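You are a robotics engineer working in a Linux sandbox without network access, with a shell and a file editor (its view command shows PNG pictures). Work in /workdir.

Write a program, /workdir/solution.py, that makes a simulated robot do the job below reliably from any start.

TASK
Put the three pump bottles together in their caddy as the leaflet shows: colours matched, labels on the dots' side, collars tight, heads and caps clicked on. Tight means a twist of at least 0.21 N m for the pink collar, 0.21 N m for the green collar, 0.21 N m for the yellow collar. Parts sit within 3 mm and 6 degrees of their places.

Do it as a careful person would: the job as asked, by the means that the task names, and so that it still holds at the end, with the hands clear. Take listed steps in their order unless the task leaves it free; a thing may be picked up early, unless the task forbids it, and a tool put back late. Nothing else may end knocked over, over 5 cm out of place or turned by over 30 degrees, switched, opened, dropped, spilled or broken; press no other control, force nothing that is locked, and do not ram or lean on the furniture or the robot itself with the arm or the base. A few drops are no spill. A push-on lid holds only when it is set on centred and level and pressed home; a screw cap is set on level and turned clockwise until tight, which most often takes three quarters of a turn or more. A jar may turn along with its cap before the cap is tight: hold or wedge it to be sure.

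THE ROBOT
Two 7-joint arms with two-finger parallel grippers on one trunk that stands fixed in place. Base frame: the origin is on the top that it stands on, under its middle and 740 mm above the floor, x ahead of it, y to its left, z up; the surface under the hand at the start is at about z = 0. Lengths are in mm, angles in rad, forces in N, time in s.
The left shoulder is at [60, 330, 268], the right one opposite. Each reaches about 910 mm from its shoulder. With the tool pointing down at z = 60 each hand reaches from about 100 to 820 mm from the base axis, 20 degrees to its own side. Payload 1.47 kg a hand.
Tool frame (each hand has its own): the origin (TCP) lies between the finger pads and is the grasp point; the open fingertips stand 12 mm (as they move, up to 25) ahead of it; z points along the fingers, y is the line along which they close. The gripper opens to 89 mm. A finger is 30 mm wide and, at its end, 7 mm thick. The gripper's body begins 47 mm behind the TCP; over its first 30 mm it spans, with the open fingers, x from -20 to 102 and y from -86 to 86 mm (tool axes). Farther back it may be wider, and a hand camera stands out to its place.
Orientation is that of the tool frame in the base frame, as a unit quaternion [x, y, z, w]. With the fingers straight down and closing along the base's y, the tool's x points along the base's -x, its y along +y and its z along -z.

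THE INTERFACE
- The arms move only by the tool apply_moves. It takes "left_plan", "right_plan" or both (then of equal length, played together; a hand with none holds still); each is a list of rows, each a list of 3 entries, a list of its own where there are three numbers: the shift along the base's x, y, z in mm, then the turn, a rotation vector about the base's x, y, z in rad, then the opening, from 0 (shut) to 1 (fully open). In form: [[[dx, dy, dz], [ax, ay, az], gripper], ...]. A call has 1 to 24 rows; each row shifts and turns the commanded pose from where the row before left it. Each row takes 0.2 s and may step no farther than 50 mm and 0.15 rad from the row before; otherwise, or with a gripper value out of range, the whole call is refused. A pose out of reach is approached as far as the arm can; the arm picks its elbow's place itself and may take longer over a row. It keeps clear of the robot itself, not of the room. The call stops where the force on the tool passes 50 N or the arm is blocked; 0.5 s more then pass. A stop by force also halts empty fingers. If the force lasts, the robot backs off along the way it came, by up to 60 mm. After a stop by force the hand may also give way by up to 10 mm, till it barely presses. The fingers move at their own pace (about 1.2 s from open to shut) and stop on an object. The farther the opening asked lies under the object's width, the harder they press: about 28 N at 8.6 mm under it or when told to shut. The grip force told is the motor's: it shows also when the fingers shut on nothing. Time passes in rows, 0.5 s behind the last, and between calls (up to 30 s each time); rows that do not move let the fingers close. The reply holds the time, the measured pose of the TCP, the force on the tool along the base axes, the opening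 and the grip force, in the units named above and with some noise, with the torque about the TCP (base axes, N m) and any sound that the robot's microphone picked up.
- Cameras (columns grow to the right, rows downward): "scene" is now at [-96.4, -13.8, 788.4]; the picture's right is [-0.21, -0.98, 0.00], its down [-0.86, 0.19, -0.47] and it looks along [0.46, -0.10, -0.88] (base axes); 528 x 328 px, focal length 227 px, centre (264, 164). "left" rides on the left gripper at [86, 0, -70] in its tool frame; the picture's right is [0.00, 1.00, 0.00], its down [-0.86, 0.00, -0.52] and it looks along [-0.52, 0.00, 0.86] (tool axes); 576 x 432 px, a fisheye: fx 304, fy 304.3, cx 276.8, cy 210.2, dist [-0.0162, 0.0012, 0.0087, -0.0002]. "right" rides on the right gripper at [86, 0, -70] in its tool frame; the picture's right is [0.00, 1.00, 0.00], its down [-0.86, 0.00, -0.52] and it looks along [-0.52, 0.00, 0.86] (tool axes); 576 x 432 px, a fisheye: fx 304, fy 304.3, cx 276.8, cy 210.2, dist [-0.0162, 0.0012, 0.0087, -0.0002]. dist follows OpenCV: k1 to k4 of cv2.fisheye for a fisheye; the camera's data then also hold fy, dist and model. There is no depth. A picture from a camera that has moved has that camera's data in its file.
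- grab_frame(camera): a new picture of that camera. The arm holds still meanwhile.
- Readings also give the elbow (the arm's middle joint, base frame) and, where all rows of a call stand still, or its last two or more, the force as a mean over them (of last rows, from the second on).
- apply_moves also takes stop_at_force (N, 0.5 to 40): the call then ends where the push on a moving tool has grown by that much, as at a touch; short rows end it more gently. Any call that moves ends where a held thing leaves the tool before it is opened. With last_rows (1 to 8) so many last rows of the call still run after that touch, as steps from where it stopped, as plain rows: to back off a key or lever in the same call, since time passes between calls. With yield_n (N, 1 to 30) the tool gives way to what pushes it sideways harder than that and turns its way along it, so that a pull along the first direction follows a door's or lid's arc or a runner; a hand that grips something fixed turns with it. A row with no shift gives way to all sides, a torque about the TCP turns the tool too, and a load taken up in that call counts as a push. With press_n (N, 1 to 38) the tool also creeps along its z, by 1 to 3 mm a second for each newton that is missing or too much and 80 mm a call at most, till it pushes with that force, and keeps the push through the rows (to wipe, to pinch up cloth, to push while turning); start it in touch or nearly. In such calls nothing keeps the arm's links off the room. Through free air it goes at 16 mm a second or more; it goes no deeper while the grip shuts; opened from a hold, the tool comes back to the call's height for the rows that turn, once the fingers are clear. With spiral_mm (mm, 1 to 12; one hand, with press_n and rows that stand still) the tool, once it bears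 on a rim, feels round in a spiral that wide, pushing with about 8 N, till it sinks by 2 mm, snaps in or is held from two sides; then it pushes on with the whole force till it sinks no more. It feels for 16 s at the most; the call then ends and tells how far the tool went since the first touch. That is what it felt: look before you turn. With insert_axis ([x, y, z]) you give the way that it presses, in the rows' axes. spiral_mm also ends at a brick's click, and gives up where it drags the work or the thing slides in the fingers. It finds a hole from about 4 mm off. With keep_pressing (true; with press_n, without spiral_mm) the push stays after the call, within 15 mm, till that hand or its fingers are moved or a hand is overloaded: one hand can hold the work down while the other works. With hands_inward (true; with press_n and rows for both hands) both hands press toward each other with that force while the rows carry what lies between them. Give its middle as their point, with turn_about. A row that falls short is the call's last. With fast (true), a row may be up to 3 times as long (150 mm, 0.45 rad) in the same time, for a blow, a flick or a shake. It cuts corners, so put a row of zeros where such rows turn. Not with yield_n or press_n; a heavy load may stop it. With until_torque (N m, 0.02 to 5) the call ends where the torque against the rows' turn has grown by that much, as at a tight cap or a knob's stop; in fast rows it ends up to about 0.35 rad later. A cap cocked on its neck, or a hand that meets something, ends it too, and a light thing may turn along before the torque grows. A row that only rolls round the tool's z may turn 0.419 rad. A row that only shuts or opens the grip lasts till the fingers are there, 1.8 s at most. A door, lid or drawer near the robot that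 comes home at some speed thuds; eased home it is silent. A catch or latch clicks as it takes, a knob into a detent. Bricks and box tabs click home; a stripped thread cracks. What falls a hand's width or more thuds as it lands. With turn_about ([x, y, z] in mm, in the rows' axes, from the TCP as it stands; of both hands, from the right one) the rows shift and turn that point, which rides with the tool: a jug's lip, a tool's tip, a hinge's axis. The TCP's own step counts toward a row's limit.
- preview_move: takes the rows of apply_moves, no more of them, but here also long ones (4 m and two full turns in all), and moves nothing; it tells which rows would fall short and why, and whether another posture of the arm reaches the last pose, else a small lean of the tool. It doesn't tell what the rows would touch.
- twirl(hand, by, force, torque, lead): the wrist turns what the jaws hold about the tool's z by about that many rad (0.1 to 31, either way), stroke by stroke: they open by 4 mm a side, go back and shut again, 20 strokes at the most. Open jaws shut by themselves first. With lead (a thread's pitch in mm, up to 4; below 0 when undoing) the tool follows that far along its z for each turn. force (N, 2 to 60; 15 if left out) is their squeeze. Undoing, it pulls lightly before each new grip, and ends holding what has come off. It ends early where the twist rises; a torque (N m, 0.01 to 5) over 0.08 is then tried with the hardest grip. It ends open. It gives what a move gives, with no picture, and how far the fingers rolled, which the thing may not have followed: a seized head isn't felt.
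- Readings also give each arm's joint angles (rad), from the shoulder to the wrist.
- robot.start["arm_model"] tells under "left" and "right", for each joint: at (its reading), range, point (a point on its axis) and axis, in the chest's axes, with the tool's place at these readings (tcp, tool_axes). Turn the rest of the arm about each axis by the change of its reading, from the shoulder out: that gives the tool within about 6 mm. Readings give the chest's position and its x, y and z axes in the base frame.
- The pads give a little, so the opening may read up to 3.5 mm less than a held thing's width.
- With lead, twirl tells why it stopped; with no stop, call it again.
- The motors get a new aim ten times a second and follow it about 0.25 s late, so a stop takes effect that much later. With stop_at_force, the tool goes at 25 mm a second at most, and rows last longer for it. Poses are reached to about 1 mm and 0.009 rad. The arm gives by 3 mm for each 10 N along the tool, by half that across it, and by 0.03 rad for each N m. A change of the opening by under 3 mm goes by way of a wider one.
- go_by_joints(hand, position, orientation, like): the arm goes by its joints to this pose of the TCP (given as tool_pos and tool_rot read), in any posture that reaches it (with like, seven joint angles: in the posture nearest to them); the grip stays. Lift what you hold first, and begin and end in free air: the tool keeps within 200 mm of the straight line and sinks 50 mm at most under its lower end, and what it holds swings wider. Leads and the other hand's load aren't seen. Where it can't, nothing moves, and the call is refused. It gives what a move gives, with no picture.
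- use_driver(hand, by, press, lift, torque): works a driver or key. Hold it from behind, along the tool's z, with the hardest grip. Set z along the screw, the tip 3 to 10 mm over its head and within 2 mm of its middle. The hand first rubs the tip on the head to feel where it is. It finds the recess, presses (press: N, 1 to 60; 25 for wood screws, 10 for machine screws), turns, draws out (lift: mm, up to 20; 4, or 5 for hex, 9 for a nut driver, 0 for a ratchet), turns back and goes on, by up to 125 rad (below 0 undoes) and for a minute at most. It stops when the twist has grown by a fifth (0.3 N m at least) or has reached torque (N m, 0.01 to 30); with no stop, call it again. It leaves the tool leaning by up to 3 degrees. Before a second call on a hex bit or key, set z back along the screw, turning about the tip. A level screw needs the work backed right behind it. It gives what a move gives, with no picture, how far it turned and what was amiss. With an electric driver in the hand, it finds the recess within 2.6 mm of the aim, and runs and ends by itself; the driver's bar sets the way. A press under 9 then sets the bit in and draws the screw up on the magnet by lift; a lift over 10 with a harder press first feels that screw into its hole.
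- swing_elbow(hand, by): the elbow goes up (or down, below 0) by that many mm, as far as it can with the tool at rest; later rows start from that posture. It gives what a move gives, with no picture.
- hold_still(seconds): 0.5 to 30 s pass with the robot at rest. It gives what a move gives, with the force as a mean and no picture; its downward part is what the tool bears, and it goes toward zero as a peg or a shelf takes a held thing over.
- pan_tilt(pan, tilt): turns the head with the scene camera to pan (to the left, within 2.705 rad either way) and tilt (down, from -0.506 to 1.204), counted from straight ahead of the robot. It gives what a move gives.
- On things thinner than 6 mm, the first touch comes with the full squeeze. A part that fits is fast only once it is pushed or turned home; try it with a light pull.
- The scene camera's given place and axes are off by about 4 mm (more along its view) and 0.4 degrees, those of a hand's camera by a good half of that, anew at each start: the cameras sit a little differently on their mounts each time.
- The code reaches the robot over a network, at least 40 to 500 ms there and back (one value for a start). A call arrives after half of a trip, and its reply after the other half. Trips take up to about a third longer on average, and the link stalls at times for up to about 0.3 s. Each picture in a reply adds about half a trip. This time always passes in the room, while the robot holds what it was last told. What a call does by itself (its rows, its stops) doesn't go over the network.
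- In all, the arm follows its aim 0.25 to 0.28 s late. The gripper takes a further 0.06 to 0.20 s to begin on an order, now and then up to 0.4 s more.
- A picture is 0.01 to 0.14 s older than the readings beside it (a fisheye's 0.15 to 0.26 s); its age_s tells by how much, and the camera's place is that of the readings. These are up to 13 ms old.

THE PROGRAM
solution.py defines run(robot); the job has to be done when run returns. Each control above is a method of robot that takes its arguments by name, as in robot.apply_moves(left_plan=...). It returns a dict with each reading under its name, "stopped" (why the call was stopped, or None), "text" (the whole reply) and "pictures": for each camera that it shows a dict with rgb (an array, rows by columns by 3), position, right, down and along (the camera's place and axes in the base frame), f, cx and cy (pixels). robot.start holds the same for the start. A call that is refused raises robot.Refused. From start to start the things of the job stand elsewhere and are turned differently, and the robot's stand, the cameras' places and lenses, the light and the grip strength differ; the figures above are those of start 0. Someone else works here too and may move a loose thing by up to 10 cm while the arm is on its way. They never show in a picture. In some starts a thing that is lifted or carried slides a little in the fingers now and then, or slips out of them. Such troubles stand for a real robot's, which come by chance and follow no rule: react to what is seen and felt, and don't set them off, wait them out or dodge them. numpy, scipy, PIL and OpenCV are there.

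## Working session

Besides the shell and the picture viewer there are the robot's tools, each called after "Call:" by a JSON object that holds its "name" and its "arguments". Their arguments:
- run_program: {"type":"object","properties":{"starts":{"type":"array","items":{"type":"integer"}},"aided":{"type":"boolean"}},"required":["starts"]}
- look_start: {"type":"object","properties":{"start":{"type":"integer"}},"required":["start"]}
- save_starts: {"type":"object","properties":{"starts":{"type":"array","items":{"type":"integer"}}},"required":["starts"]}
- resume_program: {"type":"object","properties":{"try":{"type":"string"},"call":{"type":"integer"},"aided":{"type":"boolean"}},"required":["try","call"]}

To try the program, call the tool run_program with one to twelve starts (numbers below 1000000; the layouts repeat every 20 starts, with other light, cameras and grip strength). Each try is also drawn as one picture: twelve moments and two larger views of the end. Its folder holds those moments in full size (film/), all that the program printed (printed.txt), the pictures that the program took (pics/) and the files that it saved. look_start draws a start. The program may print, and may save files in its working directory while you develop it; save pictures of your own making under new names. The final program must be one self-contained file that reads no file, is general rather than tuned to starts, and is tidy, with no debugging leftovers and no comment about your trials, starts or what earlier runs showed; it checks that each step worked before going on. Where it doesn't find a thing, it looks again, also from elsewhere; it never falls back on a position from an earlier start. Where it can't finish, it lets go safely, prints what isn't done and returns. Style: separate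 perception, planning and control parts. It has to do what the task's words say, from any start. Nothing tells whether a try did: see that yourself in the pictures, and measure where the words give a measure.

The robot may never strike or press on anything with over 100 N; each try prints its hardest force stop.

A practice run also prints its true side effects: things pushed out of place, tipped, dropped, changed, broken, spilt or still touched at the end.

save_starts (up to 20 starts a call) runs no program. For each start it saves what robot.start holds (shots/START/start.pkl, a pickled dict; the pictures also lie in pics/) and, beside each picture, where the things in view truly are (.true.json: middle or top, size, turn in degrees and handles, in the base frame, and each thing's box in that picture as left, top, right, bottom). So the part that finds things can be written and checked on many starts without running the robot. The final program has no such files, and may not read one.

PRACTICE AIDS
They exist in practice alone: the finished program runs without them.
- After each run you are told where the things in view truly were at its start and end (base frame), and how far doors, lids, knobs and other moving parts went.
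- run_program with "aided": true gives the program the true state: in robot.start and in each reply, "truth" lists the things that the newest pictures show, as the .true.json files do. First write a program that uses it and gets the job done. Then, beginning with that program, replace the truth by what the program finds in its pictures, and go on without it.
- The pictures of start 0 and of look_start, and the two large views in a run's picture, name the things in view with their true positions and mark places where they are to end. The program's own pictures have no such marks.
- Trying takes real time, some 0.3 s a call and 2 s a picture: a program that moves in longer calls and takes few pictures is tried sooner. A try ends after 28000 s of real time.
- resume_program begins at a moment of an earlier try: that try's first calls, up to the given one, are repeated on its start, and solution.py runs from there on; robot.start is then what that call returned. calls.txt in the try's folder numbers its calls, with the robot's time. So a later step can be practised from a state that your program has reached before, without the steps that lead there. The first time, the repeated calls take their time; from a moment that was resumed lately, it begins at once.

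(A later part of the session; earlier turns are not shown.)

```bash
cd /workdir; sed -n 420,820p src/c_perception.py
```

```text
        others = Solid.union(other.solid for other in self.things([thing]))
        body = thing.shape.solid.only([0]).at(pose)
        score = 0.0
        for mark in marks or thing.shape.marks:
            name = thing.colour if mark.layer == "tint" else mark.layer
            points = to_outer(pose, mark.points)
            total, weight = 0.0, 0.04
            for view in views:
                pixels, seen = view.project(points)
                towards = view.eye - points
                if mark.normals is None:
                    weights = np.isinf(body.first_hit(view.eye, points, 1.5)) * 1.0
                else:
                    weights = np.maximum((mark.normals @ pose[:3, :3].T * unit(towards)).sum(1) - 0.2, 0)
                weights *= seen * (250 / norm(towards)) ** 2
                if not weights.any():
                    continue
                weights *= Solid.union([others, view.robot_solid]).first_hit(view.eye, points) > 1
                values = view.layer(name, view.colours(pixels[None]))[0]
                if mark.reference is not None:
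                    reference = view.project(to_outer(pose, mark.reference))[0]
                    values = values - view.layer(name, view.colours(reference[None]))[0]
                total += (weights * np.clip(values - mark.threshold, -0.25, 0.25)).mean()
                weight += weights.mean()
            score += mark.gain * total / weight
        return score

    def label_score(self, bottle, pose, views):
        return self.mark_score(bottle, pose, views, bottle.shape.marks[:1])

    def choose_lookalike(self, thing):
        """Turns the thing to the one among its like poses that its marks speak for.

        Gives their score, and its lead over the best pose that is turned clearly otherwise.
        """
        views = self.views_of(thing, 30 if thing.kind == "bottle" else 4)
        poses = [thing.pose @ lookalike for lookalike in thing.shape.lookalikes]
        scores = [self.mark_score(thing, pose, views) + 0.4 * (pose[2, 2] > 0.5) for pose in poses]
        thing.pose = poses[np.argmax(scores)]
        rivals = [score for score, pose in zip(scores, poses) if np.trace(pose[:3, :3].T @ thing.pose[:3, :3]) < 2.2]
        return max(scores), max(scores) - max(rivals, default=-1.0)

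    def resting_heights(self, thing, place, rotation):
        """The heights at which the part's lowest point may be; an upright pump can only hang."""
        if thing.kind == "pump" and rotation[2, 2] > 0.95:
            return [RACK_HEIGHT + thing.shape.vertices[:, 2].min()]
        return self.supports(place) if place[2] < RACK_HEIGHT else []

    def resting_prior(self, thing, lean=0.27, gap=4.5):
        """The prior for a part that stands or lies flat on a surface, if it does within that lean and gap."""
        shape, rotation = thing.shape, thing.pose[:3, :3]
        up = rotation[2]
        lying_round = thing.kind != "bottle" and abs(up[2]) < 0.7
        flat = unit(up * [1, 1, 0]) if lying_round else np.round(up / abs(up).max() * 0.51)
        correction = np.cross(rotation @ flat, Z)
        if norm(correction) > lean:
            return None
        pose = turned(thing.pose, correction, thing.middle)
        solid_vertices = shape.blocks[0].corners if thing.kind == "head" else shape.vertices
        bottom = to_outer(pose, solid_vertices)[:, 2].min()
        drop = min((height - bottom for height in self.resting_heights(thing, thing.middle, rotation)), key=abs)
        if abs(drop) > gap:
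            return None
        along = unit(pose[:3, 2] * [1, 1, 0]) if lying_round else X
        axes = np.column_stack([along, np.cross(Z, along), Z])
        return Prior(shifted(pose, Z * drop), axes, [15, 15, 0.1, 0.3 if lying_round else 0.002, 0.002, 0.3])

    def refine(self, part, reaches=(5, 3, 2)):
        """Fits a loose part to the pictures that show it."""
        views = self.views_of(part)
        sway = 0.01 if part.kind == "pump" and tilt_of(part.pose) < 0.1 else 0.3
        self.fit([(part, views, loose_prior(part.pose, angle=sway))], reaches)
        marks, lead = self.choose_lookalike(part)
        self.fit([(part, views, loose_prior(part.pose, angle=sway))], (2, 2))
        quality, prior = self.quality(part, views), self.resting_prior(part)
        fits = [Fit(quality + 0.05 * marks, quality, lead, part.pose)]
        if prior:
            part.pose = prior.anchor
            self.fit([(part, views, prior)], (3, 2, 2))
            quality = self.quality(part, views)
            fits.append(Fit(quality + 0.05 * marks + 0.08, quality, lead, part.pose))
        best = max(fits, key=lambda fit: fit.merit)
        part.pose = best.pose
        return best

    # -- Finding things

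    def evidence(self, thing, views):
        """For each view, where it shows the thing's colour and how much each pixel counts."""
        known = [other for other in self.things([thing]) if other.kind not in ("leaflet", "post")]
        twins = [other for other in known if other.colour == thing.colour]
        big = [other.solid for other in self.things() if other.kind in ("leaflet", "post")]
        triples = []
        for view in views:
            values = np.clip(view.layer(thing.colour) / thing.shape.tint * 3 - 0.9, 0, 1)
            weights = view.free_pixels(Solid.union([view.robot_solid, *big])) * ~view.cover(twins)
            triples.append((view, values, weights * np.where(view.cover(known), 0.3 + 0.7 * values, 1)))
        return triples

    def candidate_places(self, thing, evidence, near):
        """The places at which the pictures agree most on a patch of the thing's colour and size."""
        heights = [{"bottle": 25, "cap": 25, "pump": RACK_HEIGHT + 8}.get(thing.kind, 11)]
        if near is not None:
            heights += [CADDY_HEIGHT + 10] + [8] * (thing.kind == "pump")
        radius = {"bottle": 22, "cap": 17, "collar": 13}.get(thing.kind, 7) / 4
        found = []
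        for height in heights:
            grid = self.table_grid(4, height)
            votes = vote(evidence, grid)
            scores = ndimage.gaussian_filter(votes, radius / 2)
            scores -= 0.6 * ndimage.gaussian_filter(votes, radius * 1.8)
            if near is not None:
                scores *= 1 / (1 + (norm((grid - near)[..., :2]) / 400) ** 2)
            found += [(scores[index], grid[index]) for index in peaks(scores, 3, 9)]
        found.sort(key=lambda entry: -entry[0])
        return [place for score, place in found[:3] if score > max(0.08, 0.5 * found[0][0])]

    def find(self, part, near=None):
        """Searches the pictures that still hold for the part, and gives the best fit."""
        fits = [NO_FIT if part.pose is None else self.refine(part)]
        views = [view for view in self.views if view.number >= part.since]
        evidence = self.evidence(part, views)
        matches = []
        for place in self.candidate_places(part, evidence, near):
            shown = [triple for triple in evidence if triple[0].project(place)[1]]
            matches += match_template(shown, part, place,
                                      lambda rotation: self.resting_heights(part, place, rotation))
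        matches.sort(key=lambda match: -match[0])
        for score, pose in matches[:7]:
            if score > 0.75 * matches[0][0]:
                part.pose = pose
                fits.append(self.refine(part, (6, 4, 3, 2)))
        best = max(fits, key=lambda fit: fit.merit)
        if best.pose is not None and best.quality < 0.6 and (part.kind != "pump" or tilt_of(best.pose) > 0.1):
            for twist in np.vstack([np.eye(3), -np.eye(3)]) * [0.2, 0.2, 0.4]:
                part.pose = best.pose @ turned(np.eye(4), twist, part.shape.middle)
                fits.append(self.refine(part, (9, 7, 5, 4, 3, 2)))
            best = max(fits, key=lambda fit: fit.merit)
        part.pose = best.pose if best.quality > FAIR_FIT else None
        return best

    def learn_table_colour(self):
        grid = self.table_grid(12, 0).reshape(-1, 3)
        for camera in self.cameras.values():
            logs = []
            for view in (view for view in self.views if view.camera is camera):
                pixels, seen = view.project(grid)
                seen &= view.robot_solid.first_hit(view.eye, grid) > 1
                logs.append(np.log(view.colours(pixels[None])[0][seen] + 1.0))
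            logs = np.vstack(logs)
            camera.balance(np.exp(np.median(logs - logs[:, 1:2], 0) + np.median(logs[:, 1])))

    def find_table(self):
        """Finds the table's edges, which also tell where the walls are."""
        grid = lattice(np.arange(-260, 860, 4), np.arange(-1060, 860, 4), [0])[:, :, 0]
        evidence = [(view, view.layer("luma"), view.free_pixels(view.robot_solid)) for view in self.views]
        luma = vote(evidence, grid, 0.01)
        corner = grid[0, 0, :2].copy()
        for axis, cells in enumerate((TABLE_SIZE // 4).astype(int)):
            slopes = ndimage.gaussian_filter1d(luma, 1, axis, order=1)
            steps = abs(np.clip(slopes, -0.08, 0.08).mean(1 - axis))
            corner[axis] += 4 * np.argmax(steps[:-cells] + steps[cells:])
        self.table = np.array([corner, corner + TABLE_SIZE])

    def find_leaflet(self):
        """Finds the leaning sheet from its print: the plane that holds most of the raised features."""
        points = triangulate_features(self.views)
        points = points[(points[:, 2] > 25) & (points[:, 2] < 275) & (abs(points[:, 0] - 550) < 250)]
        feet = points - points[:, 2:] * LEAFLET_SHEET[:3, 2] / LEAFLET_SHEET[2, 2]
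        best, best_angle = feet[:0], 0.0
        for angle in np.arange(-0.3, 0.3, 0.01):
            depths = feet @ level(angle)
            for depth in np.arange(300, 700, 3):
                if (abs(depths - depth) < 5).sum() > len(best):
                    best, best_angle = feet[abs(depths - depth) < 5], angle
        if len(best) >= 15:
            axes = turn(Z * best_angle)
            depths, sides = (best @ axes)[:, :2].T
            sides = max((sides[(sides >= start) & (sides < start + 420)] for start in sides), key=len)
            middle = [np.median(depths), (sides.min() + sides.max()) / 2, 0]
            self.leaflet.pose = make_pose(axes @ middle, axes)
            views = self.views_of(self.leaflet, 10)
            play = max(210 - np.ptp(sides) / 2, 4)
            poses = [self.leaflet.pose @ make_pose(Y * side) for side in np.arange(-play, play, 2)]
            self.leaflet.pose = max(poses, key=lambda pose: self.quality(self.leaflet.at(pose), views))

    def find_caddy(self):
        """Finds the caddy by the rims of its three pockets, then the side that has the dots."""
        caddy = self.caddy
        views = [view for view in self.views if view.number >= caddy.since]
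        evidence = []
        for view in views:
            luma = view.layer("luma")
            detail = np.clip(luma - cv2.GaussianBlur(luma, (0, 0), 6), -0.2, 0.2)
            evidence.append((view, detail, view.free_pixels(view.robot_solid)))
        grid = self.table_grid(2.5, CADDY_HEIGHT, 60)
        relief = vote(evidence, grid, 1.5).astype(np.float32)
        span = np.arange(-44, 45) * 2.5
        pockets = Solid.of(caddy.shape.contours[1:])
        scores = []
        for angle in circle(72)[:36]:
            flat = lattice(span, span, [CADDY_HEIGHT]).reshape(-1, 3) @ turn(Z * angle)
            inside = Solid(pockets.frames, pockets.halves + Z * 50, pockets.radii).distance(flat)
            kernel = (np.sign(inside) * (abs(inside) < 6)).reshape(len(span), -1)
            scores.append(cv2.filter2D(relief, -1, kernel - (kernel != 0) * kernel.sum() / abs(kernel).sum()))
        results = []
        for index, row, column in peaks(np.array(scores), 3, 9):
            caddy.pose = make_pose(grid[row, column] * [1, 1, 0], turn(Z * circle(72)[index]))
            views = self.views_of(caddy, 8)
            self.fit([(caddy, views, upright_prior(caddy.pose))], (6, 4, 3))
            results.append((self.quality(caddy, views), caddy.pose))
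        quality, pose = max(results, key=lambda result: result[0])
        caddy.pose = pose
        return quality

    def dots_score(self, pose):
        """How strongly the pictures show the three dots where this pose of the caddy puts them."""
        score = 0.0
        for colour, x in POCKETS.items():
            dot = to_outer(pose, [[x, -38, 20]])
            others = Solid.union(part.solid for part in self.things([self.caddy]))
            total, weight = 0.0, 0.1
            for view in self.views_of(self.caddy, 20):
                pixels, seen = view.project(dot)
                facing = -pose[:3, 1] @ unit(view.eye - dot[0]) - 0.2
                if seen[0] and facing > 0 and Solid.union([others, view.robot_solid]).first_hit(view.eye, dot) > 1:
                    total += facing * (min(view.layer(colour, view.colours(pixels[None]))[0, 0], 0.3) - 0.1)
                    weight += facing
            score += total / weight
        return score

    def orient_caddy(self):
        """Turns the caddy's frame so that the dots face its -y; gives the lead over the other way."""
        poses = [self.caddy.pose, self.caddy.pose @ make_pose(rotation=turn(Z * math.pi))]
        scores = [self.dots_score(pose) for pose in poses]
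        self.caddy.pose = poses[np.argmax(scores)]
        return abs(scores[0] - scores[1])

    def find_boards(self):
        self.boards = []
        wood = Thing("board", "wood")
        grid = self.table_grid(5, BOARD_HEIGHT)
        votes = vote(self.evidence(wood, self.views), grid)
        scores = ndimage.uniform_filter(votes, 49, mode="constant")
        for index in peaks(scores, 2, 60):
            if scores[index] > 0.35:
                board = Thing("board", "wood", make_pose(grid[index] * [1, 1, 0]))
                self.fit([(board, self.views_of(board, 8), upright_prior(board.pose))], (14, 10, 7, 5, 3, 2))
                self.boards.append(board)

    def find_rack(self):
        """The rack is where the pumps hang in a row; two of them are enough to tell."""
        fits = [self.find(self.parts["pump", colour]) for colour in COLOURS]
        feet = [fit.pose[:3, 3] * [1, 1, 0] for fit in fits if fit.quality > NO_MATCH]
        options = []
        for first, second in itertools.permutations(feet, 2):
            for pitches in (1, 2):
                if abs(norm(second - first) - pitches * RACK_PITCH) < 7:
                    pose = make_pose(first + (second - first) / pitches, turn(Z * (heading(second - first) + TAU / 4)))
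                    rack = self.rack.at(pose)
                    filled = (norm(np.array(feet) - pose[:3, 3]) < RACK_PITCH + 7).sum()
                    options.append((filled + pitches / 20 + self.quality(rack, self.views_of(rack)), pose))
        self.rack.pose = max(options, key=lambda option: option[0], default=(0, None))[1]

    def find_furniture(self):
        """Finds everything but the loose parts; gives the first thing that is missing, if any."""
        if len({view.camera for view in self.views}) < len(self.cameras):
            return self.caddy
        self.learn_table_colour()
        self.find_table()
        if self.find_caddy() > NO_MATCH:
            self.calibrate()
        if self.quality(self.caddy, self.views_of(self.caddy, 8)) < FAIR_FIT:
            return self.caddy
        self.find_table()
        self.find_leaflet()
        self.find_boards()
        self.find_rack()
        return next((thing for thing in (self.rack, self.leaflet) if thing.pose is None), None)

    def find_parts(self):
        """Finds the loose parts, the big ones first so that they are not mistaken for the small."""
        for kind in ("bottle", "pump", "cap", "collar", "head"):
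            for colour in COLOURS:
                part = self.parts[kind, colour]
                if not part.seated:
                    self.find(part, part.last_place)

    def calibrate(self):
        """Learns how the cameras sit on their mounts from the caddy and the parts that rest flat."""
        jobs = [(self.caddy, self.views_of(self.caddy, 24), upright_prior(self.caddy.pose))]
        for part in self.parts.values():
            prior = part.pose is not None and part.kind in ("bottle", "collar") and self.resting_prior(part, 0.02, 1.0)
            if prior:
                jobs.append((part, self.views_of(part, 10), prior))
        self.fit(jobs, (5, 3, 2, 2), calibrate=True)

    # -- Keeping up with changes

    def still_there(self, part, first):
        """Whether the pictures from that number on show the part where it is believed to be.

        None if they do not tell.
        """
        trial = part.at(part.pose)
        trial.since = first
        if sum(edges.expected for edges in self.edges(trial, self.views_of(trial), 2)) < 25:
            return None
        quality = self.refine(trial, (7, 5, 3, 2)).quality
        if quality > FAIR_FIT:
            return bool(norm(trial.middle - part.middle) < 4)
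        return None if quality > NO_MATCH else False

    def update(self, part, first):
        """Fits the part anew, forgetting the pictures before that number if it has moved since."""
        if part.pose is not None:
            part.last_place = part.middle
            if self.still_there(part, first) is False:
                part.since = max(part.since, first)
        return self.find(part, part.last_place)

    def update_neighbours(self, part, place, first):
        """Looks in the newest pictures for other parts near a place that are not where they were."""
        for other in self.loose_parts():
            if other is not part and norm((other.middle - place)[:2]) < 260 and self.still_there(other, first) is False:
                trial = other.at(None)
                trial.since = first
                if self.find(trial, other.middle).quality > GOOD_FIT and norm(trial.middle - other.middle) < 130:
                    other.pose, other.since = trial.pose, first

    def follow(self, thing, riders, views):
        """Fits something in the set to new pictures and shifts what sits on it along; gives the quality."""
        trial = thing.at(thing.pose)
        for reaches in ((5, 3, 2), (14, 10, 7, 5, 3, 2)):
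            self.fit([(trial, views, upright_prior(thing.pose, 15.0 if thing is self.caddy else 1.5))], reaches)
            quality = self.quality(trial, views)
            if quality > FAIR_FIT:
                change = trial.pose @ inverse(thing.pose)
                for each in [thing] + riders:
                    each.pose = change @ each.pose
                break
        return quality

    def follow_set(self, colour, views):
        """Fits the caddy, then the bottle and the pump of that colour; tells whether the caddy was there."""
        seated = [part for part in self.parts.values() if part.seated]
        if self.follow(self.caddy, seated, views) <= FAIR_FIT:
            return False
        stack = [part for part in seated if part.colour == colour]
        for index, part in enumerate(stack[:2]):
            if part.kind == "bottle" or len(stack) == 3:
                self.follow(part, stack[index + 1:] if index == 0 else [], views)
        return True

    def find_set(self, first):
        """Finds the caddy anew in the pictures from that number on, and shifts what it holds along."""
        seated = [part for part in self.parts.values() if part.seated]
        old, places = self.caddy.pose, [inverse(self.caddy.pose) @ part.pose for part in seated]
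        self.caddy.since = first
        for part in seated:
            part.pose = None
        if self.find_caddy() < NO_MATCH:
            self.caddy.pose = old
        elif self.caddy.pose[:3, 0] @ old[:3, 0] < 0:
            self.caddy.pose = self.caddy.pose @ make_pose(rotation=turn(Z * math.pi))
        for part, place in zip(seated, places):
            part.pose = self.caddy.pose @ place

    def rests_in_seat(self, part):
        """Whether a part that needs no fastening is already where it belongs."""
        shift, rotation = difference(part.pose, self.seat(part))
        angle = tilt_of(part.pose) if part.kind == "pump" else norm(rotation)
        return part.kind in ("bottle", "pump") and norm(shift) < 3 and angle < 0.09

    def seat_offset(self, part, views):
        """The part's Offset from its seat, or None if the pictures do not show it there."""
        seat = self.seat(part)
        trial = part.at(seat)
        spin = 0.15 if part.kind == "head" else 0.01
        self.fit([(trial, views, Prior(seat, np.eye(3), [0.4, 0.4, 6, 0.03, 0.03, spin]))], (12, 8, 5, 3, 2, 2))
        if self.quality(trial, views) < FAIR_FIT:
            return None
        shift, rotation = difference(trial.pose, seat)
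        return Offset(shift[2], norm(rotation[:2]), rotation[2])

    def fit_hold(self, part, tool, hold, view, spin):
        """The part's pose in the tool frame, where it may have slid or have turned about its axis by about spin."""
        anchor = tool @ hold
        along = anchor[:3, 2] if abs(hold[1, 2]) < 0.5 else tool[:3, 2]
        axes = np.column_stack([np.cross(tool[:3, 1], along), tool[:3, 1], along])
        free_swing = 0.02 if part.kind in ("collar", "head") else 0.2
        fits = []
        for across, lengthwise, swing, reaches in ((0.8, 0.25, 0.01, (5, 3, 2)),
                                                   (6, 6, free_swing, (20, 14, 9, 6, 4, 3, 2))):
            trial = part.at(anchor)
            self.fit([(trial, [view], Prior(anchor, axes, [across, 0.3, lengthwise, 0.006, swing, spin]))], reaches)
            fits.append((self.quality(trial, [view]), trial))
        (firm_quality, firm), (free_quality, free) = fits
        slid = free_quality > firm_quality + 0.15 or norm(firm.middle - part.at(anchor).middle) > 1.8
        return inverse(tool) @ (free if slid else firm).pose
```

```bash
cd /workdir; sed -n 1,260p src/d_planning.py
```

```text
# ======================================================================================
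# Planning
# ======================================================================================

HIGH = 345.0  # at this height a hand passes over everything on the table
REACH = 720.0
STRIDE, TURN_STRIDE = 36.0, 0.13
FAR = 25.0  # gaps beyond this are not told apart
TRAVEL_GAP, TIGHT_GAP = 14.0, 2.0

# Where a part is held: a height on its axis, how far the fingertips reach past that point,
# the width there, and the stretch of the axis along which the pads may bear.
Grip = namedtuple("Grip", "height depth width stretch")
GRIPS = {"bottle": Grip(62, 10, 46.0, (5, 80)), "pump": Grip(10, 6, 13.0, (3, 17)),
         "collar": Grip(9, 6, 31.0, (0, 18)), "head": Grip(7.5, 4, 17.0, (0, 15)),
         "cap": Grip(46, 9, 38.7, (8, 64))}
# How far above its seat a part is carried: clear of what it goes onto, even if it slides in the fingers.
HOVER_HEIGHTS = {"bottle": 57.0, "pump": 120.0, "collar": 62.0, "head": 27.5, "cap": 82.0}
# Leans from which a squat part, let go on its rim, settles upright.
SETTLING_LEANS = {"collar": (0.25, 0.5), "head": (0.2, 0.4)}

# hold is the part's pose in the tool frame; attitude is the tool's rotation for setting the part
# down on the table, or None if it goes straight into the set.
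Grasp = namedtuple("Grasp", "hold width opening attitude")
Route = namedtuple("Route", "poses joints")
Delivery = namedtuple("Delivery", "route goal")


def pointing_down(position, looking):
    """The tool's pose with the fingers down and its camera looking along that heading."""
    return make_pose(position, turn(Z * looking) @ np.diag([-1.0, 1, -1]))


def backed_off(tool, distance):
    return shifted(tool, -tool[:3, 2] * distance)


def tool_tilt(rotation):
    return math.acos(np.clip(-rotation[2, 2], -1, 1))


def standoff(part, grasp):
    """How far the open hand must be drawn back from the grasp to be clear of the part."""
    return max(40.0, 40 - to_outer(grasp.hold, part.shape.vertices)[:, 2].min())


def lift_height(part):
    hanging = part.kind == "pump" and tilt_of(part.pose) < 0.5
    return HOVER_HEIGHTS["pump"] if hanging else 50.0 if part.middle[2] > 55 else 35.0


def clamped(hold, part):
    """The part's pose in the tool frame once the shutting pads have centred and squared it."""
    middle = to_outer(hold, Z * GRIPS[part.kind].height)
    closing = hold[1, :3]
    if abs(closing[2]) > 0.7 or part.kind == "bottle":
        square_on = np.round(closing / abs(closing).max() * 0.51)
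    else:
        square_on = unit(closing * [1, 1, 0])
    return shifted(turned(hold, np.cross(hold[:3, :3] @ square_on, Y), middle), Y * -middle[1])


def righting_pose(part):
    """About where the hand has to be to take a lying part in order to stand it up."""
    top = heading(part.pose[:3, 2])
    place = to_outer(part.pose, Z * GRIPS[part.kind].height) + Z * 25
    return turned(pointing_down(place, top), level(top + math.pi / 2) * 0.8, place)


def sweep(start, goal, spin=None, base=None):
    """Poses from start to goal, turning by spin about the vertical, along an arc if a base is given."""
    if spin is None:
        spin = wrap(heading(goal[:3, 1]) - heading(start[:3, 1]))
    rest = turn_vector((turn(Z * spin) @ start[:3, :3]).T @ goal[:3, :3])
    first, last = start[:3, 3], goal[:3, 3]
    count = math.ceil(max(norm(last - first) * (1 if base is None else 1.25) / STRIDE,
                          (abs(spin) + norm(rest)) / TURN_STRIDE, 1e-6))
    poses = []
    for share in np.arange(1, count + 1) / count:
        position = first + share * (last - first)
        if base is not None:
            radius = np.interp(share, [0, 1], [norm((end - base)[:2]) for end in (first, last)])
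            bearing = np.interp(share, [0, 1], [heading(end - base) for end in (first, last)])
            position = base + radius * level(bearing) + position[2] * Z
        poses.append(make_pose(position, turn(Z * spin * share) @ start[:3, :3] @ turn(rest * share)))
    return poses


def best_first(candidates, surcharge):
    """Yields (cost, item) candidates by rising cost plus surcharge, which is worked out only as needed.

    The surcharge function gives an extra cost with the item to yield, or None to reject it.
    """
    waiting = []
    for index, (cost, item) in enumerate(sorted(candidates, key=lambda candidate: candidate[0])):
        while waiting and waiting[0][0] <= cost:
            yield heapq.heappop(waiting)[2]
        verdict = surcharge(item)
        if verdict is not None:
            heapq.heappush(waiting, (cost + verdict[0], index, verdict[1]))
    while waiting:
        yield heapq.heappop(waiting)[2]


def towards(wanted, weight=2.0):
    """A cost of the headings from which a camera may look."""
    return lambda looking: weight * abs(wrap(looking - wanted))


def crowding_cost(gap):
    return 12 / gap ** 1.5 - 12 / FAR ** 1.5


class Body:
    """A hand with its opening and its load, in the tool frame."""

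    def __init__(self, opening, part=None, hold=None):
        self.solid, self.probes = self.bare(round(min(opening, FULL_OPENING)))
        if part is not None:
            self.solid = Solid.union([self.solid, part.shape.solid.at(hold)])
            self.probes = np.vstack([self.probes, to_outer(hold, part.shape.vertices)])
        self.low, self.high = self.probes.min(0) - FAR, self.probes.max(0) + FAR

    @staticmethod
    @functools.lru_cache(maxsize=None)
    def bare(opening):
        blocks = finger_blocks(opening) + HAND_BODY + HAND_CAMERA
        return Solid.of(blocks), np.vstack([block.surface(27) for block in blocks] + [block.corners for block in blocks])

    def distance(self, tool, points):
        local = to_inner(tool, points)
        return self.solid.distance(local[((local > self.low) & (local < self.high)).all(1)]).min(initial=FAR)


class Workspace:
    """What one arm has to keep clear of, and the routes that do so."""

    def __init__(self, scene, arm, other_arm, without=()):
        self.arm = arm
        self.floor = 85.0 if all(scene.parts["bottle", colour].seated for colour in COLOURS) else 125.0
        cloud = np.vstack([thing.cloud for thing in scene.things(without)])
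        self.cloud = cloud[np.argsort(cloud[:, 2])]
        self.boards = Solid.union(board.solid for board in scene.boards)
        self.board_rims = np.vstack([np.zeros((0, 3))] + [
            board.cloud[board.shape.solid.distance(board.shape.cloud * [1, 1, 0] + Z * 4) > -0.5]
            for board in scene.boards])
        self.robot = Solid.union([other_arm, Solid.of(arm.foot_room())])
        self.back_wall, self.side_wall = scene.walls()
        self.tall = Solid.union([other_arm] + [thing.solid for thing in scene.things()
                                               if thing.kind in ("leaflet", "post")])

    def wall_gap(self, points):
        return min(self.back_wall - points[:, 0].max(), points[:, 1].min() - self.side_wall)

    def gap(self, tool, body):
        """The hand's distance from everything. Table and boards are known best, so they count triple."""
        probes = to_outer(tool, body.probes)
        low, high = probes.min(0) - FAR, probes.max(0) + FAR
        cloud = self.cloud[np.searchsorted(self.cloud[:, 2], low[2]):]
        cloud = cloud[(cloud[:, 0] > low[0]) & (cloud[:, 0] < high[0])
                      & (cloud[:, 1] > low[1]) & (cloud[:, 1] < high[1])]
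        near = self.robot.only(norm(self.robot.frames[:, :3, 3] - (low + high) / 2)
                               < norm(self.robot.halves) + norm(high - low) / 2)
        gap = min(body.distance(tool, cloud), 3 * probes[:, 2].min(), self.wall_gap(probes),
                  near.distance(probes).min())
        if probes[:, 2].min() < BOARD_HEIGHT + FAR / 3:
            gap = min(gap, 3 * self.boards.distance(probes).min(), 3 * body.distance(tool, self.board_rims))
        return gap

    def arm_is_clear(self, joints, tool, body):
        if joints is None or self.arm.slack(joints) < 0.06 or abs(joints[5]) < 0.12:
            return False
        if not 0.55 < joints[3] < np.interp(tool[2, 3], [20, 120], [3.07, 3.19]):
            return False
        spine = self.arm.spine(joints)
        points = np.vstack([np.linspace(start, end, 7) for start, end in zip(spine[1:], spine[2:])])
        room = self.arm.LINK_RADIUS + 8
        if min(self.tall.distance(points).min(), self.wall_gap(points)) < room or body.distance(tool, points[:7]) < 0:
            return False
        low = points[points[:, 2] < 160 + room]
        return all(point[2] > room + BOARD_HEIGHT and norm(self.cloud - point).min() > room for point in low)

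    def trace(self, joints, poses, body, gap):
        """The joints after the poses, or None if the arm cannot pass them with that gap."""
        for pose in poses:
            joints = self.arm.follow(joints, pose)
            if not self.arm_is_clear(joints, pose, body) or self.gap(pose, body) < gap:
                return None
        return joints

    def route(self, joints, start, goal, body):
        """A straight move if that is clear, else the lowest clear way up, across and down.

        The way across stays higher than any loose part, wherever that may have been put meanwhile.
        """
        spin = wrap(heading(goal[:3, 1]) - heading(start[:3, 1]))
        swing = heading(goal[:3, 3] - self.arm.base) - heading(start[:3, 3] - self.arm.base)
        spin += TAU * round((joints[6] + swing - spin) / TAU)
        end_gap = min(self.gap(start, body), self.gap(goal, body))
        if norm(goal[:3, 3] - start[:3, 3]) < 130 or start[2, 3] > goal[2, 3] + 60:
            poses = sweep(start, goal, spin)
            end = self.trace(joints, poses, body, np.clip(end_gap - 1, 0.5, TRAVEL_GAP))
            if end is not None:
                return Route(poses, end)
        safe = self.floor - min((body.probes @ end[2, :3]).min() for end in (start, goal))
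        lowest = max(start[2, 3], goal[2, 3], safe)
        heights = np.append(np.arange(lowest, 430, 28.0), np.arange(lowest - 40, max(goal[2, 3] + 30, safe), -40.0))
        for height, base in itertools.product(heights, (None, self.arm.base)):
            over_start, over_goal = (shifted(end, Z * (height - end[2, 3])) for end in (start, goal))
            legs = [sweep(start, over_start), sweep(over_start, over_goal, spin, base), sweep(over_goal, goal)]
            if any(self.gap(pose, body) < TRAVEL_GAP for pose in legs[1][::-3] + [over_start]):
                continue
            end = joints
            for leg, gap in zip(legs, (min(end_gap - 1, TIGHT_GAP), TRAVEL_GAP, min(end_gap - 1, 8))):
                end = end if end is None else self.trace(end, leg, body, gap)
            if end is not None:
                return Route([pose for leg in legs for pose in leg + leg[-1:]], end)
        return None

    def entry(self, goal):
        """The pose high over the table from which the hand comes down to the goal.

        Between two such poses the arm can swing by its joints without meeting anything.
        """
        base = self.arm.base
        outward, side = backed_off(goal, 120)[:3, 3] - base, math.copysign(1, base[1])
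        bearing = side * np.clip(side * heading(outward), -1.15, 1.5)
        position = base + level(bearing) * np.clip(norm(outward[:2]), 230, min(540, self.back_wall - base[0] - 125))
        position[1] = max(position[1], self.side_wall + 140)
        roll = wrap(heading(goal[:3, 1]) - math.pi / 2 - heading(outward))
        return pointing_down(position + Z * HIGH, heading(position - base) + math.copysign(max(abs(roll), 0.4), roll))

    def reaches(self, goal, body):
        """Whether the arm can take up the pose, coming from its entry."""
        if norm((goal[:3, 3] - self.arm.base)[:2]) > REACH:
            return False
        entry = self.entry(goal)
        joints = self.arm.natural(entry)
        return (joints is not None and self.arm_is_clear(self.arm.follow(joints, goal, 12), goal, body)
                and self.gap(entry, body) >= TRAVEL_GAP)

    def route_from_entry(self, goal, body):
        entry = self.entry(goal)
        return self.route(self.arm.natural(entry), entry, goal, body) if self.reaches(goal, body) else None


def grasp_frames(part):
    """Tool rotations in the part's frame that close across it or along it, with their pitch from its top."""
    rotation = part.pose[:3, :3]
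    first = 0.0 if part.kind == "bottle" or tilt_of(part.pose) < 0.1 else heading(rotation[2]) + math.pi / 2
    closings = [level(first + angle) for angle in circle(4 if part.kind == "bottle" else 24)]
    for closing in closings + [Z, -Z] * (part.kind in SETTLING_LEANS):
        if abs(rotation[2] @ closing) > 0.45:
            continue
        approach = -Z if closing[2] == 0 else unit(-rotation[2] * [1, 1, 0])
        for pitch in np.radians(np.arange(-180, 180, 7.5)):
            z_axis = turn(closing * pitch) @ approach
            frame = np.column_stack([np.cross(closing, z_axis), closing, z_axis])
```

```bash
cd /workdir; sed -n 260,520p src/d_planning.py
```

```text
            frame = np.column_stack([np.cross(closing, z_axis), closing, z_axis])
            if tool_tilt(rotation @ frame) < 1.1:
                yield frame, pitch if closing[2] == 0 else None


def release_attitudes(part, frame, pitch):
    """The ways to end a grasp, as (cost, tool rotation); the rotation is None for the way into the set."""
    tilt = tilt_of(part.pose)
    if pitch is None:
        return [(22.0, part.pose[:3, :3] @ frame)] if abs(tilt - math.pi / 2) < 0.2 else []
    if part.kind == "pump":
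        return [(3 * abs(pitch), None)] if abs(pitch) < 1.6 else []
    slant = 0.55 if part.kind == "bottle" and tilt < 0.3 else 0.01
    steady = tilt < 0.04 or part.kind not in SETTLING_LEANS
    ends = [(6 * abs(pitch), None)] if abs(pitch) < slant and steady else []
    leans = [(8.0, 0.0)]
    if tilt > 0.9:
        leans += [(8 + 3 * lean, lean) for lean in SETTLING_LEANS.get(part.kind, ())] + [(20.0, math.pi / 2)]
    for cost, lean in leans:
        attitude = frame @ turn(Y * -math.copysign(lean, pitch))
        if tool_tilt(attitude) < 1.1:
            ends.append((cost + 2 * tool_tilt(attitude) ** 2, attitude))
    return ends


def grasp_candidates(part):
    """All (cost, Grasp) by which the pads bear well on the part without touching what it rests on."""
    grip, shape = GRIPS[part.kind], part.shape
    floor = to_outer(part.pose, shape.vertices)[:, 2].min()
    axis = np.outer(np.arange(*grip.stretch) + 0.5, Z)
    for frame, pitch in grasp_frames(part):
        width = grip.width if pitch is not None else 2 * shape.blocks[0].half[2]
        tip = tip_reach(width)
        corners = lattice([-15, 15], [-width / 2 - 9, width / 2 + 9], [tip]).reshape(-1, 3)
        cost = 2 * tool_tilt(part.pose[:3, :3] @ frame) ** 2
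        if part.kind in ("bottle", "head"):
            cost += (0.6 if part.kind == "bottle" else 0) * abs(frame[0, 1])
            cost += (1.0 if part.kind == "head" else 0) * frame[1, 1] ** 2
        ends = release_attitudes(part, frame, pitch)
        if part.kind == "head" and abs(frame[1, 1]) > 0.4:
            ends = [end for end in ends if end[1] is not None]
        square_on = pitch is not None and abs(pitch) < 0.01
        for end_cost, attitude in ends:
            options = []
            for aside, less in itertools.product((0,) if square_on else (0, -8, 8), (0, 1.5, 3, 4.5, 6, 8, 11)):
                tool = make_pose(grip.height * Z - frame @ [aside, 0, tip - grip.depth + less], frame)
                hold = inverse(tool)
                on_pad = to_outer(hold, axis)
                contact = ((abs(on_pad[:, 0]) < 14) & (on_pad[:, 2] < tip) & (on_pad[:, 2] > tip - 37)).sum()
                if pitch is None:
                    contact = 2 * (grip.depth - less) + 8
                if contact < 6 or to_outer(part.pose @ tool, corners)[:, 2].min() < floor + 1:
                    continue
                if attitude is not None:
                    bottom = (to_outer(hold, shape.vertices) @ attitude[2]).min()
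                    if (corners @ attitude[2]).min() < bottom + 1:
                        continue
                options.append((cost + end_cost + 20 / contact + 0.1 * less + 0.03 * abs(aside),
                                Grasp(hold, width, None, attitude)))
            yield from sorted(options, key=lambda option: option[0])[:4]


class Planner:
    """Chooses looks, grasps and routes from what the scene believes."""

    def __init__(self, scene, arms):
        self.scene, self.arms = scene, arms
        self.parks = {hand: pointing_down(arm.base + [240, 0.7 * arm.base[1], HIGH], math.copysign(2.4, arm.base[1]))
                      for hand, arm in arms.items()}
        self.parked = {hand: Solid.union([Solid.of(arm.room(arm.natural(self.parks[hand]))),
                                          Body(FULL_OPENING).solid.at(self.parks[hand])])
                       for hand, arm in arms.items()}
        self.columns = Solid.of([rod(arm.base, arm.base + Z * 320, arm.LINK_RADIUS) for arm in arms.values()])
        self.failures = []  # the hand and the tool's pose of each grasp that came to nothing

    def workspace(self, hand, without=()):
        return Workspace(self.scene, self.arms[hand], self.parked[other_hand(hand)], without)

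    def hands_for(self, place):
        """The hands, the better placed one first."""
        return sorted(HANDS, key=lambda hand: norm((place - self.arms[hand].base)[:2]))

    def survey_poses(self, hand):
        """Poses from which one hand's camera sees its half of the table from all sides."""
        side = math.copysign(1, self.arms[hand].base[1])
        stops = [(250, 120, -0.1), (430, 100, 0.1), (330, 160, 1.2), (460, 330, 2.2), (400, 490, 1.9),
                 (210, 540, 3.3), (230, 130, 3.3), (420, 330, -1.57)]
        return [pointing_down((x, side * y, HIGH), side * looking) for x, y, looking in stops]

    def looks(self, hand, place, distances, heading_cost, lowest=0.0):
        """Yields lists of poses, best first, that show the place from those horizontal distances."""
        space, body = self.workspace(hand), Body(FULL_OPENING)
        things = [thing for thing in self.scene.things() if thing.solid.distance(place[None])[0] > 12]
        blockers = Solid.union([self.columns] + [thing.solid for thing in things])
        lowest = max(lowest, place[2] + 95, 150)
        options = [(heading_cost(looking) + (height - lowest) / 70 + extra / 50, (looking, height, extra))
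                   for looking in circle(16) for height in np.arange(lowest, HIGH + 1, 35) for extra in (0, 50, 100, 150)]

        def check(option):
            looking, height, extra = option
            poses = [pointing_down(place * [1, 1, 0] + (CAMERA_MOUNT[0, 3] - distance - extra) * level(looking)
                                   + Z * height, looking) for distance in distances]
            for pose in poses:
                eye = (pose @ CAMERA_MOUNT)[:3, 3]
                if (not 180 < norm((pose[:3, 3] - space.arm.base)[:2]) < 690
                        or norm((eye - place)[:2]) > 1.2 * (eye - place)[2]
                        or blockers.first_hit(eye, place[None], 6)[0] < 0.97 or space.gap(pose, body) < 18):
                    return None
            route = space.route_from_entry(poses[0], body)
            if route and space.trace(route.joints, sweep(poses[0], poses[-1]), body, TRAVEL_GAP) is not None:
                return 0, poses
            return None

        return best_first(options, check)

    def free_spots(self, part, place, count=5):
        """Flat, open places within reach of both hands, as (cost, point on the surface)."""
        grid = self.scene.table_grid(20, 0, 110).reshape(-1, 3)
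        reach = np.min([norm(grid - arm.base) for arm in self.arms.values()], 0)
        grid = grid[(reach > 250) & (reach < 520) & (grid[:, 0] > 60) & (grid[:, 0] < self.scene.walls()[0] - 150)]
        tall = Solid.union(thing.solid for thing in self.scene.things([part]))
        boards = Solid.union(board.solid for board in self.scene.boards)
        edge = Solid(boards.frames, boards.halves + Z * 200, boards.radii).distance(grid)
        room = np.min([tall.distance(grid + Z * height) for height in (12, 60, 112)], 0)
        reach = np.max([norm(grid - arm.base) for arm in self.arms.values()], 0)
        costs = (norm((grid - place)[:, :2]) / 250 + np.maximum(110 - room, 0) / 15
                 + np.maximum(reach - 620, 0) / 60 + 2 * ((edge > 0) & (edge < 50)))
        spots = []
        for index in np.argsort(costs):
            point = grid[index] + Z * BOARD_HEIGHT * (edge[index] < 0)
            if (abs(edge[index]) > 32 and room[index] > 40 and len(spots) < count
                    and all(norm(point - other) > 70 for _, other in spots)):
                spots.append((costs[index], point))
        return spots

    def goals(self, part, grasp, spots, tool):
        """The part's possible end poses with this grasp, as (cost, pose)."""
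        if grasp.attitude is None:
            seat = self.scene.seat(part)
            poses = [(0, seat @ make_pose(rotation=turn(Z * spin)))
                     for spin in circle(1 if part.kind in ("bottle", "head") else 16)]
        else:
            poses = []
            for (cost, spot), spin in itertools.product(spots, circle(12)):
                rotation = turn(Z * spin) @ grasp.attitude @ grasp.hold[:3, :3]
                bottom = (part.shape.vertices @ rotation[2]).min()
                poses.append((cost, make_pose(spot - rotation @ part.shape.middle * [1, 1, 0] - Z * bottom, rotation)))
        return [(cost + 0.25 * abs(wrap(heading(pose[:3, :3] @ grasp.hold[1, :3]) - heading(tool[:3, 1]))), pose)
                for cost, pose in poses]

    def delivery(self, space, joints, tool, part, grasp, spots=None):
        """The best way to carry the held part to over its seat, or to over a free spot."""
        carrying, open_hand = Body(grasp.width, part, grasp.hold), Body(grasp.width + 10)
        if spots is None and grasp.attitude is not None:
            spots = self.free_spots(part, tool[:3, 3])

        def check(goal):
            end = goal @ inverse(grasp.hold)
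            gap = min(space.gap(pose, open_hand) for pose in (end, backed_off(end, 45)))
            if tilt_of(goal) > 0.9 and space.gap(righting_pose(part.at(goal)), open_hand) < 8:
                return None
            if gap < TIGHT_GAP or not space.reaches(end, open_hand):
                return None
            strokes = (-1.2, 1.2, 2.4) if part.kind == "collar" and grasp.attitude is None else ()
            cramped = sum(space.gap(turned(end, Z * roll, end[:3, 3]), open_hand) < TIGHT_GAP for roll in strokes)
            return crowding_cost(gap) + 2 * cramped, goal

        for goal in itertools.islice(best_first(self.goals(part, grasp, spots, tool), check), 10):
            end = goal @ inverse(grasp.hold)
            over = shifted(end, Z * (HOVER_HEIGHTS[part.kind] if grasp.attitude is None else 35))
            rest = sweep(over, end) + sweep(end, backed_off(end, standoff(part, grasp)))
            route = space.route(joints, tool, over, carrying)
            if route and space.trace(route.joints, rest, open_hand, 1) is not None:
                return Delivery(route, goal)
        return None

    def grasp(self, part, aside=False):
        """The best hand and grasp for the next move of the part, or for putting it aside; or None."""
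        ranges = {hand: norm((part.middle - arm.base)[:2]) for hand, arm in self.arms.items()}
        spaces = {hand: self.workspace(hand, [part]) for hand in HANDS if ranges[hand] < REACH}
        spots = self.free_spots(part, part.middle)
        cloud = part.shape.cloud[::2]
        bulk = cloud[part.shape.solid.only([0]).distance(cloud) < 0.1] if part.kind == "head" else cloud

        def check(option):
            hand, grasp = option
            space, tool = spaces[hand], part.pose @ inverse(grasp.hold)
            if Body(grasp.width).distance(inverse(grasp.hold), bulk) < -1.2:
                return None
            reach = abs(to_outer(grasp.hold, cloud)[:, 1]).max() if part.kind == "head" else grasp.width / 2
            verdicts = []
            for play in (7, 3.5):
                body = Body(2 * (reach + play))
                gap = space.gap(tool, body)
                if gap > TIGHT_GAP:
                    gap = min([gap] + [space.gap(backed_off(tool, back), body) for back in (25, 55)])
                if gap > TIGHT_GAP:
                    verdicts.append((crowding_cost(gap) + 3 / play, grasp._replace(opening=2 * (reach + play))))
                if gap > 8:
                    break
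            if not verdicts or not space.reaches(tool, body):
                return None
            cost, grasp = min(verdicts, key=lambda verdict: verdict[0])
            cost += sum(4 * self.alike(tool, failed) + (norm(failed[:3, 3] - tool[:3, 3]) < 40)
                        for failed_hand, failed in self.failures if failed_hand == hand)
            return cost, (hand, grasp)

        options = [(cost + ranges[hand] / 600, (hand, grasp)) for cost, grasp in grasp_candidates(part)
                   for hand in spaces if not (aside and grasp.attitude is None)]
        for hand, grasp in itertools.islice(best_first(options, check), 400):
            if self.can_transfer(spaces[hand], part, grasp, spots):
                return hand, grasp
        return None

    @staticmethod
    def adjusted(grasp, planned, measured, kind):
        """The grasp for a part that was measured anew, where only a turn about its own axis does not matter."""
        shift, rotation = difference(measured, planned)
        if kind != "bottle" and (kind != "head" or grasp.attitude is not None):
            spin = turn_vector(planned[:3, :3].T @ measured[:3, :3])[2]
            grasp = grasp._replace(hold=grasp.hold @ make_pose(rotation=turn(Z * spin)))
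            rotation = rotation - spin * planned[:3, 2]
        if norm(shift) > 6 or norm(rotation) > 0.3:
            return None
        return grasp

    def overhead_pose(self, load, joints, over):
        """Poses that bring the camera from beside the seat to above it, or None if there is no room."""
        space, body = self.workspace(load.hand), load.body
        place = (over @ load.grasp.hold)[:3, 3]
        shift = (place - (over @ CAMERA_MOUNT)[:3, 3]) * [1, 1, 0]
        if norm(shift) > 45:
            for rise in (0, 15, 30):
                raised = shifted(over, Z * rise)
                poses = sweep(over, raised) + sweep(raised, shifted(raised, shift - unit(shift) * 25))
                if space.trace(joints, poses, body, 9) is not None:
                    return poses
        return None

    @staticmethod
    def alike(first, second):
        shift, rotation = difference(first, second)
        return norm(shift) < 15 and norm(rotation) < 0.25

    def can_transfer(self, space, part, grasp, spots):
        tool = part.pose @ inverse(grasp.hold)
        hover, lifted = backed_off(tool, standoff(part, grasp)), shifted(tool, Z * lift_height(part))
        body = Body(grasp.opening)
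        route = space.route_from_entry(hover, body)
        if route is None:
            return False
        joints = space.trace(route.joints, sweep(hover, tool) + sweep(tool, lifted), body, 1)
        return joints is not None and self.delivery(space, joints, lifted, part, grasp, spots) is not None
```

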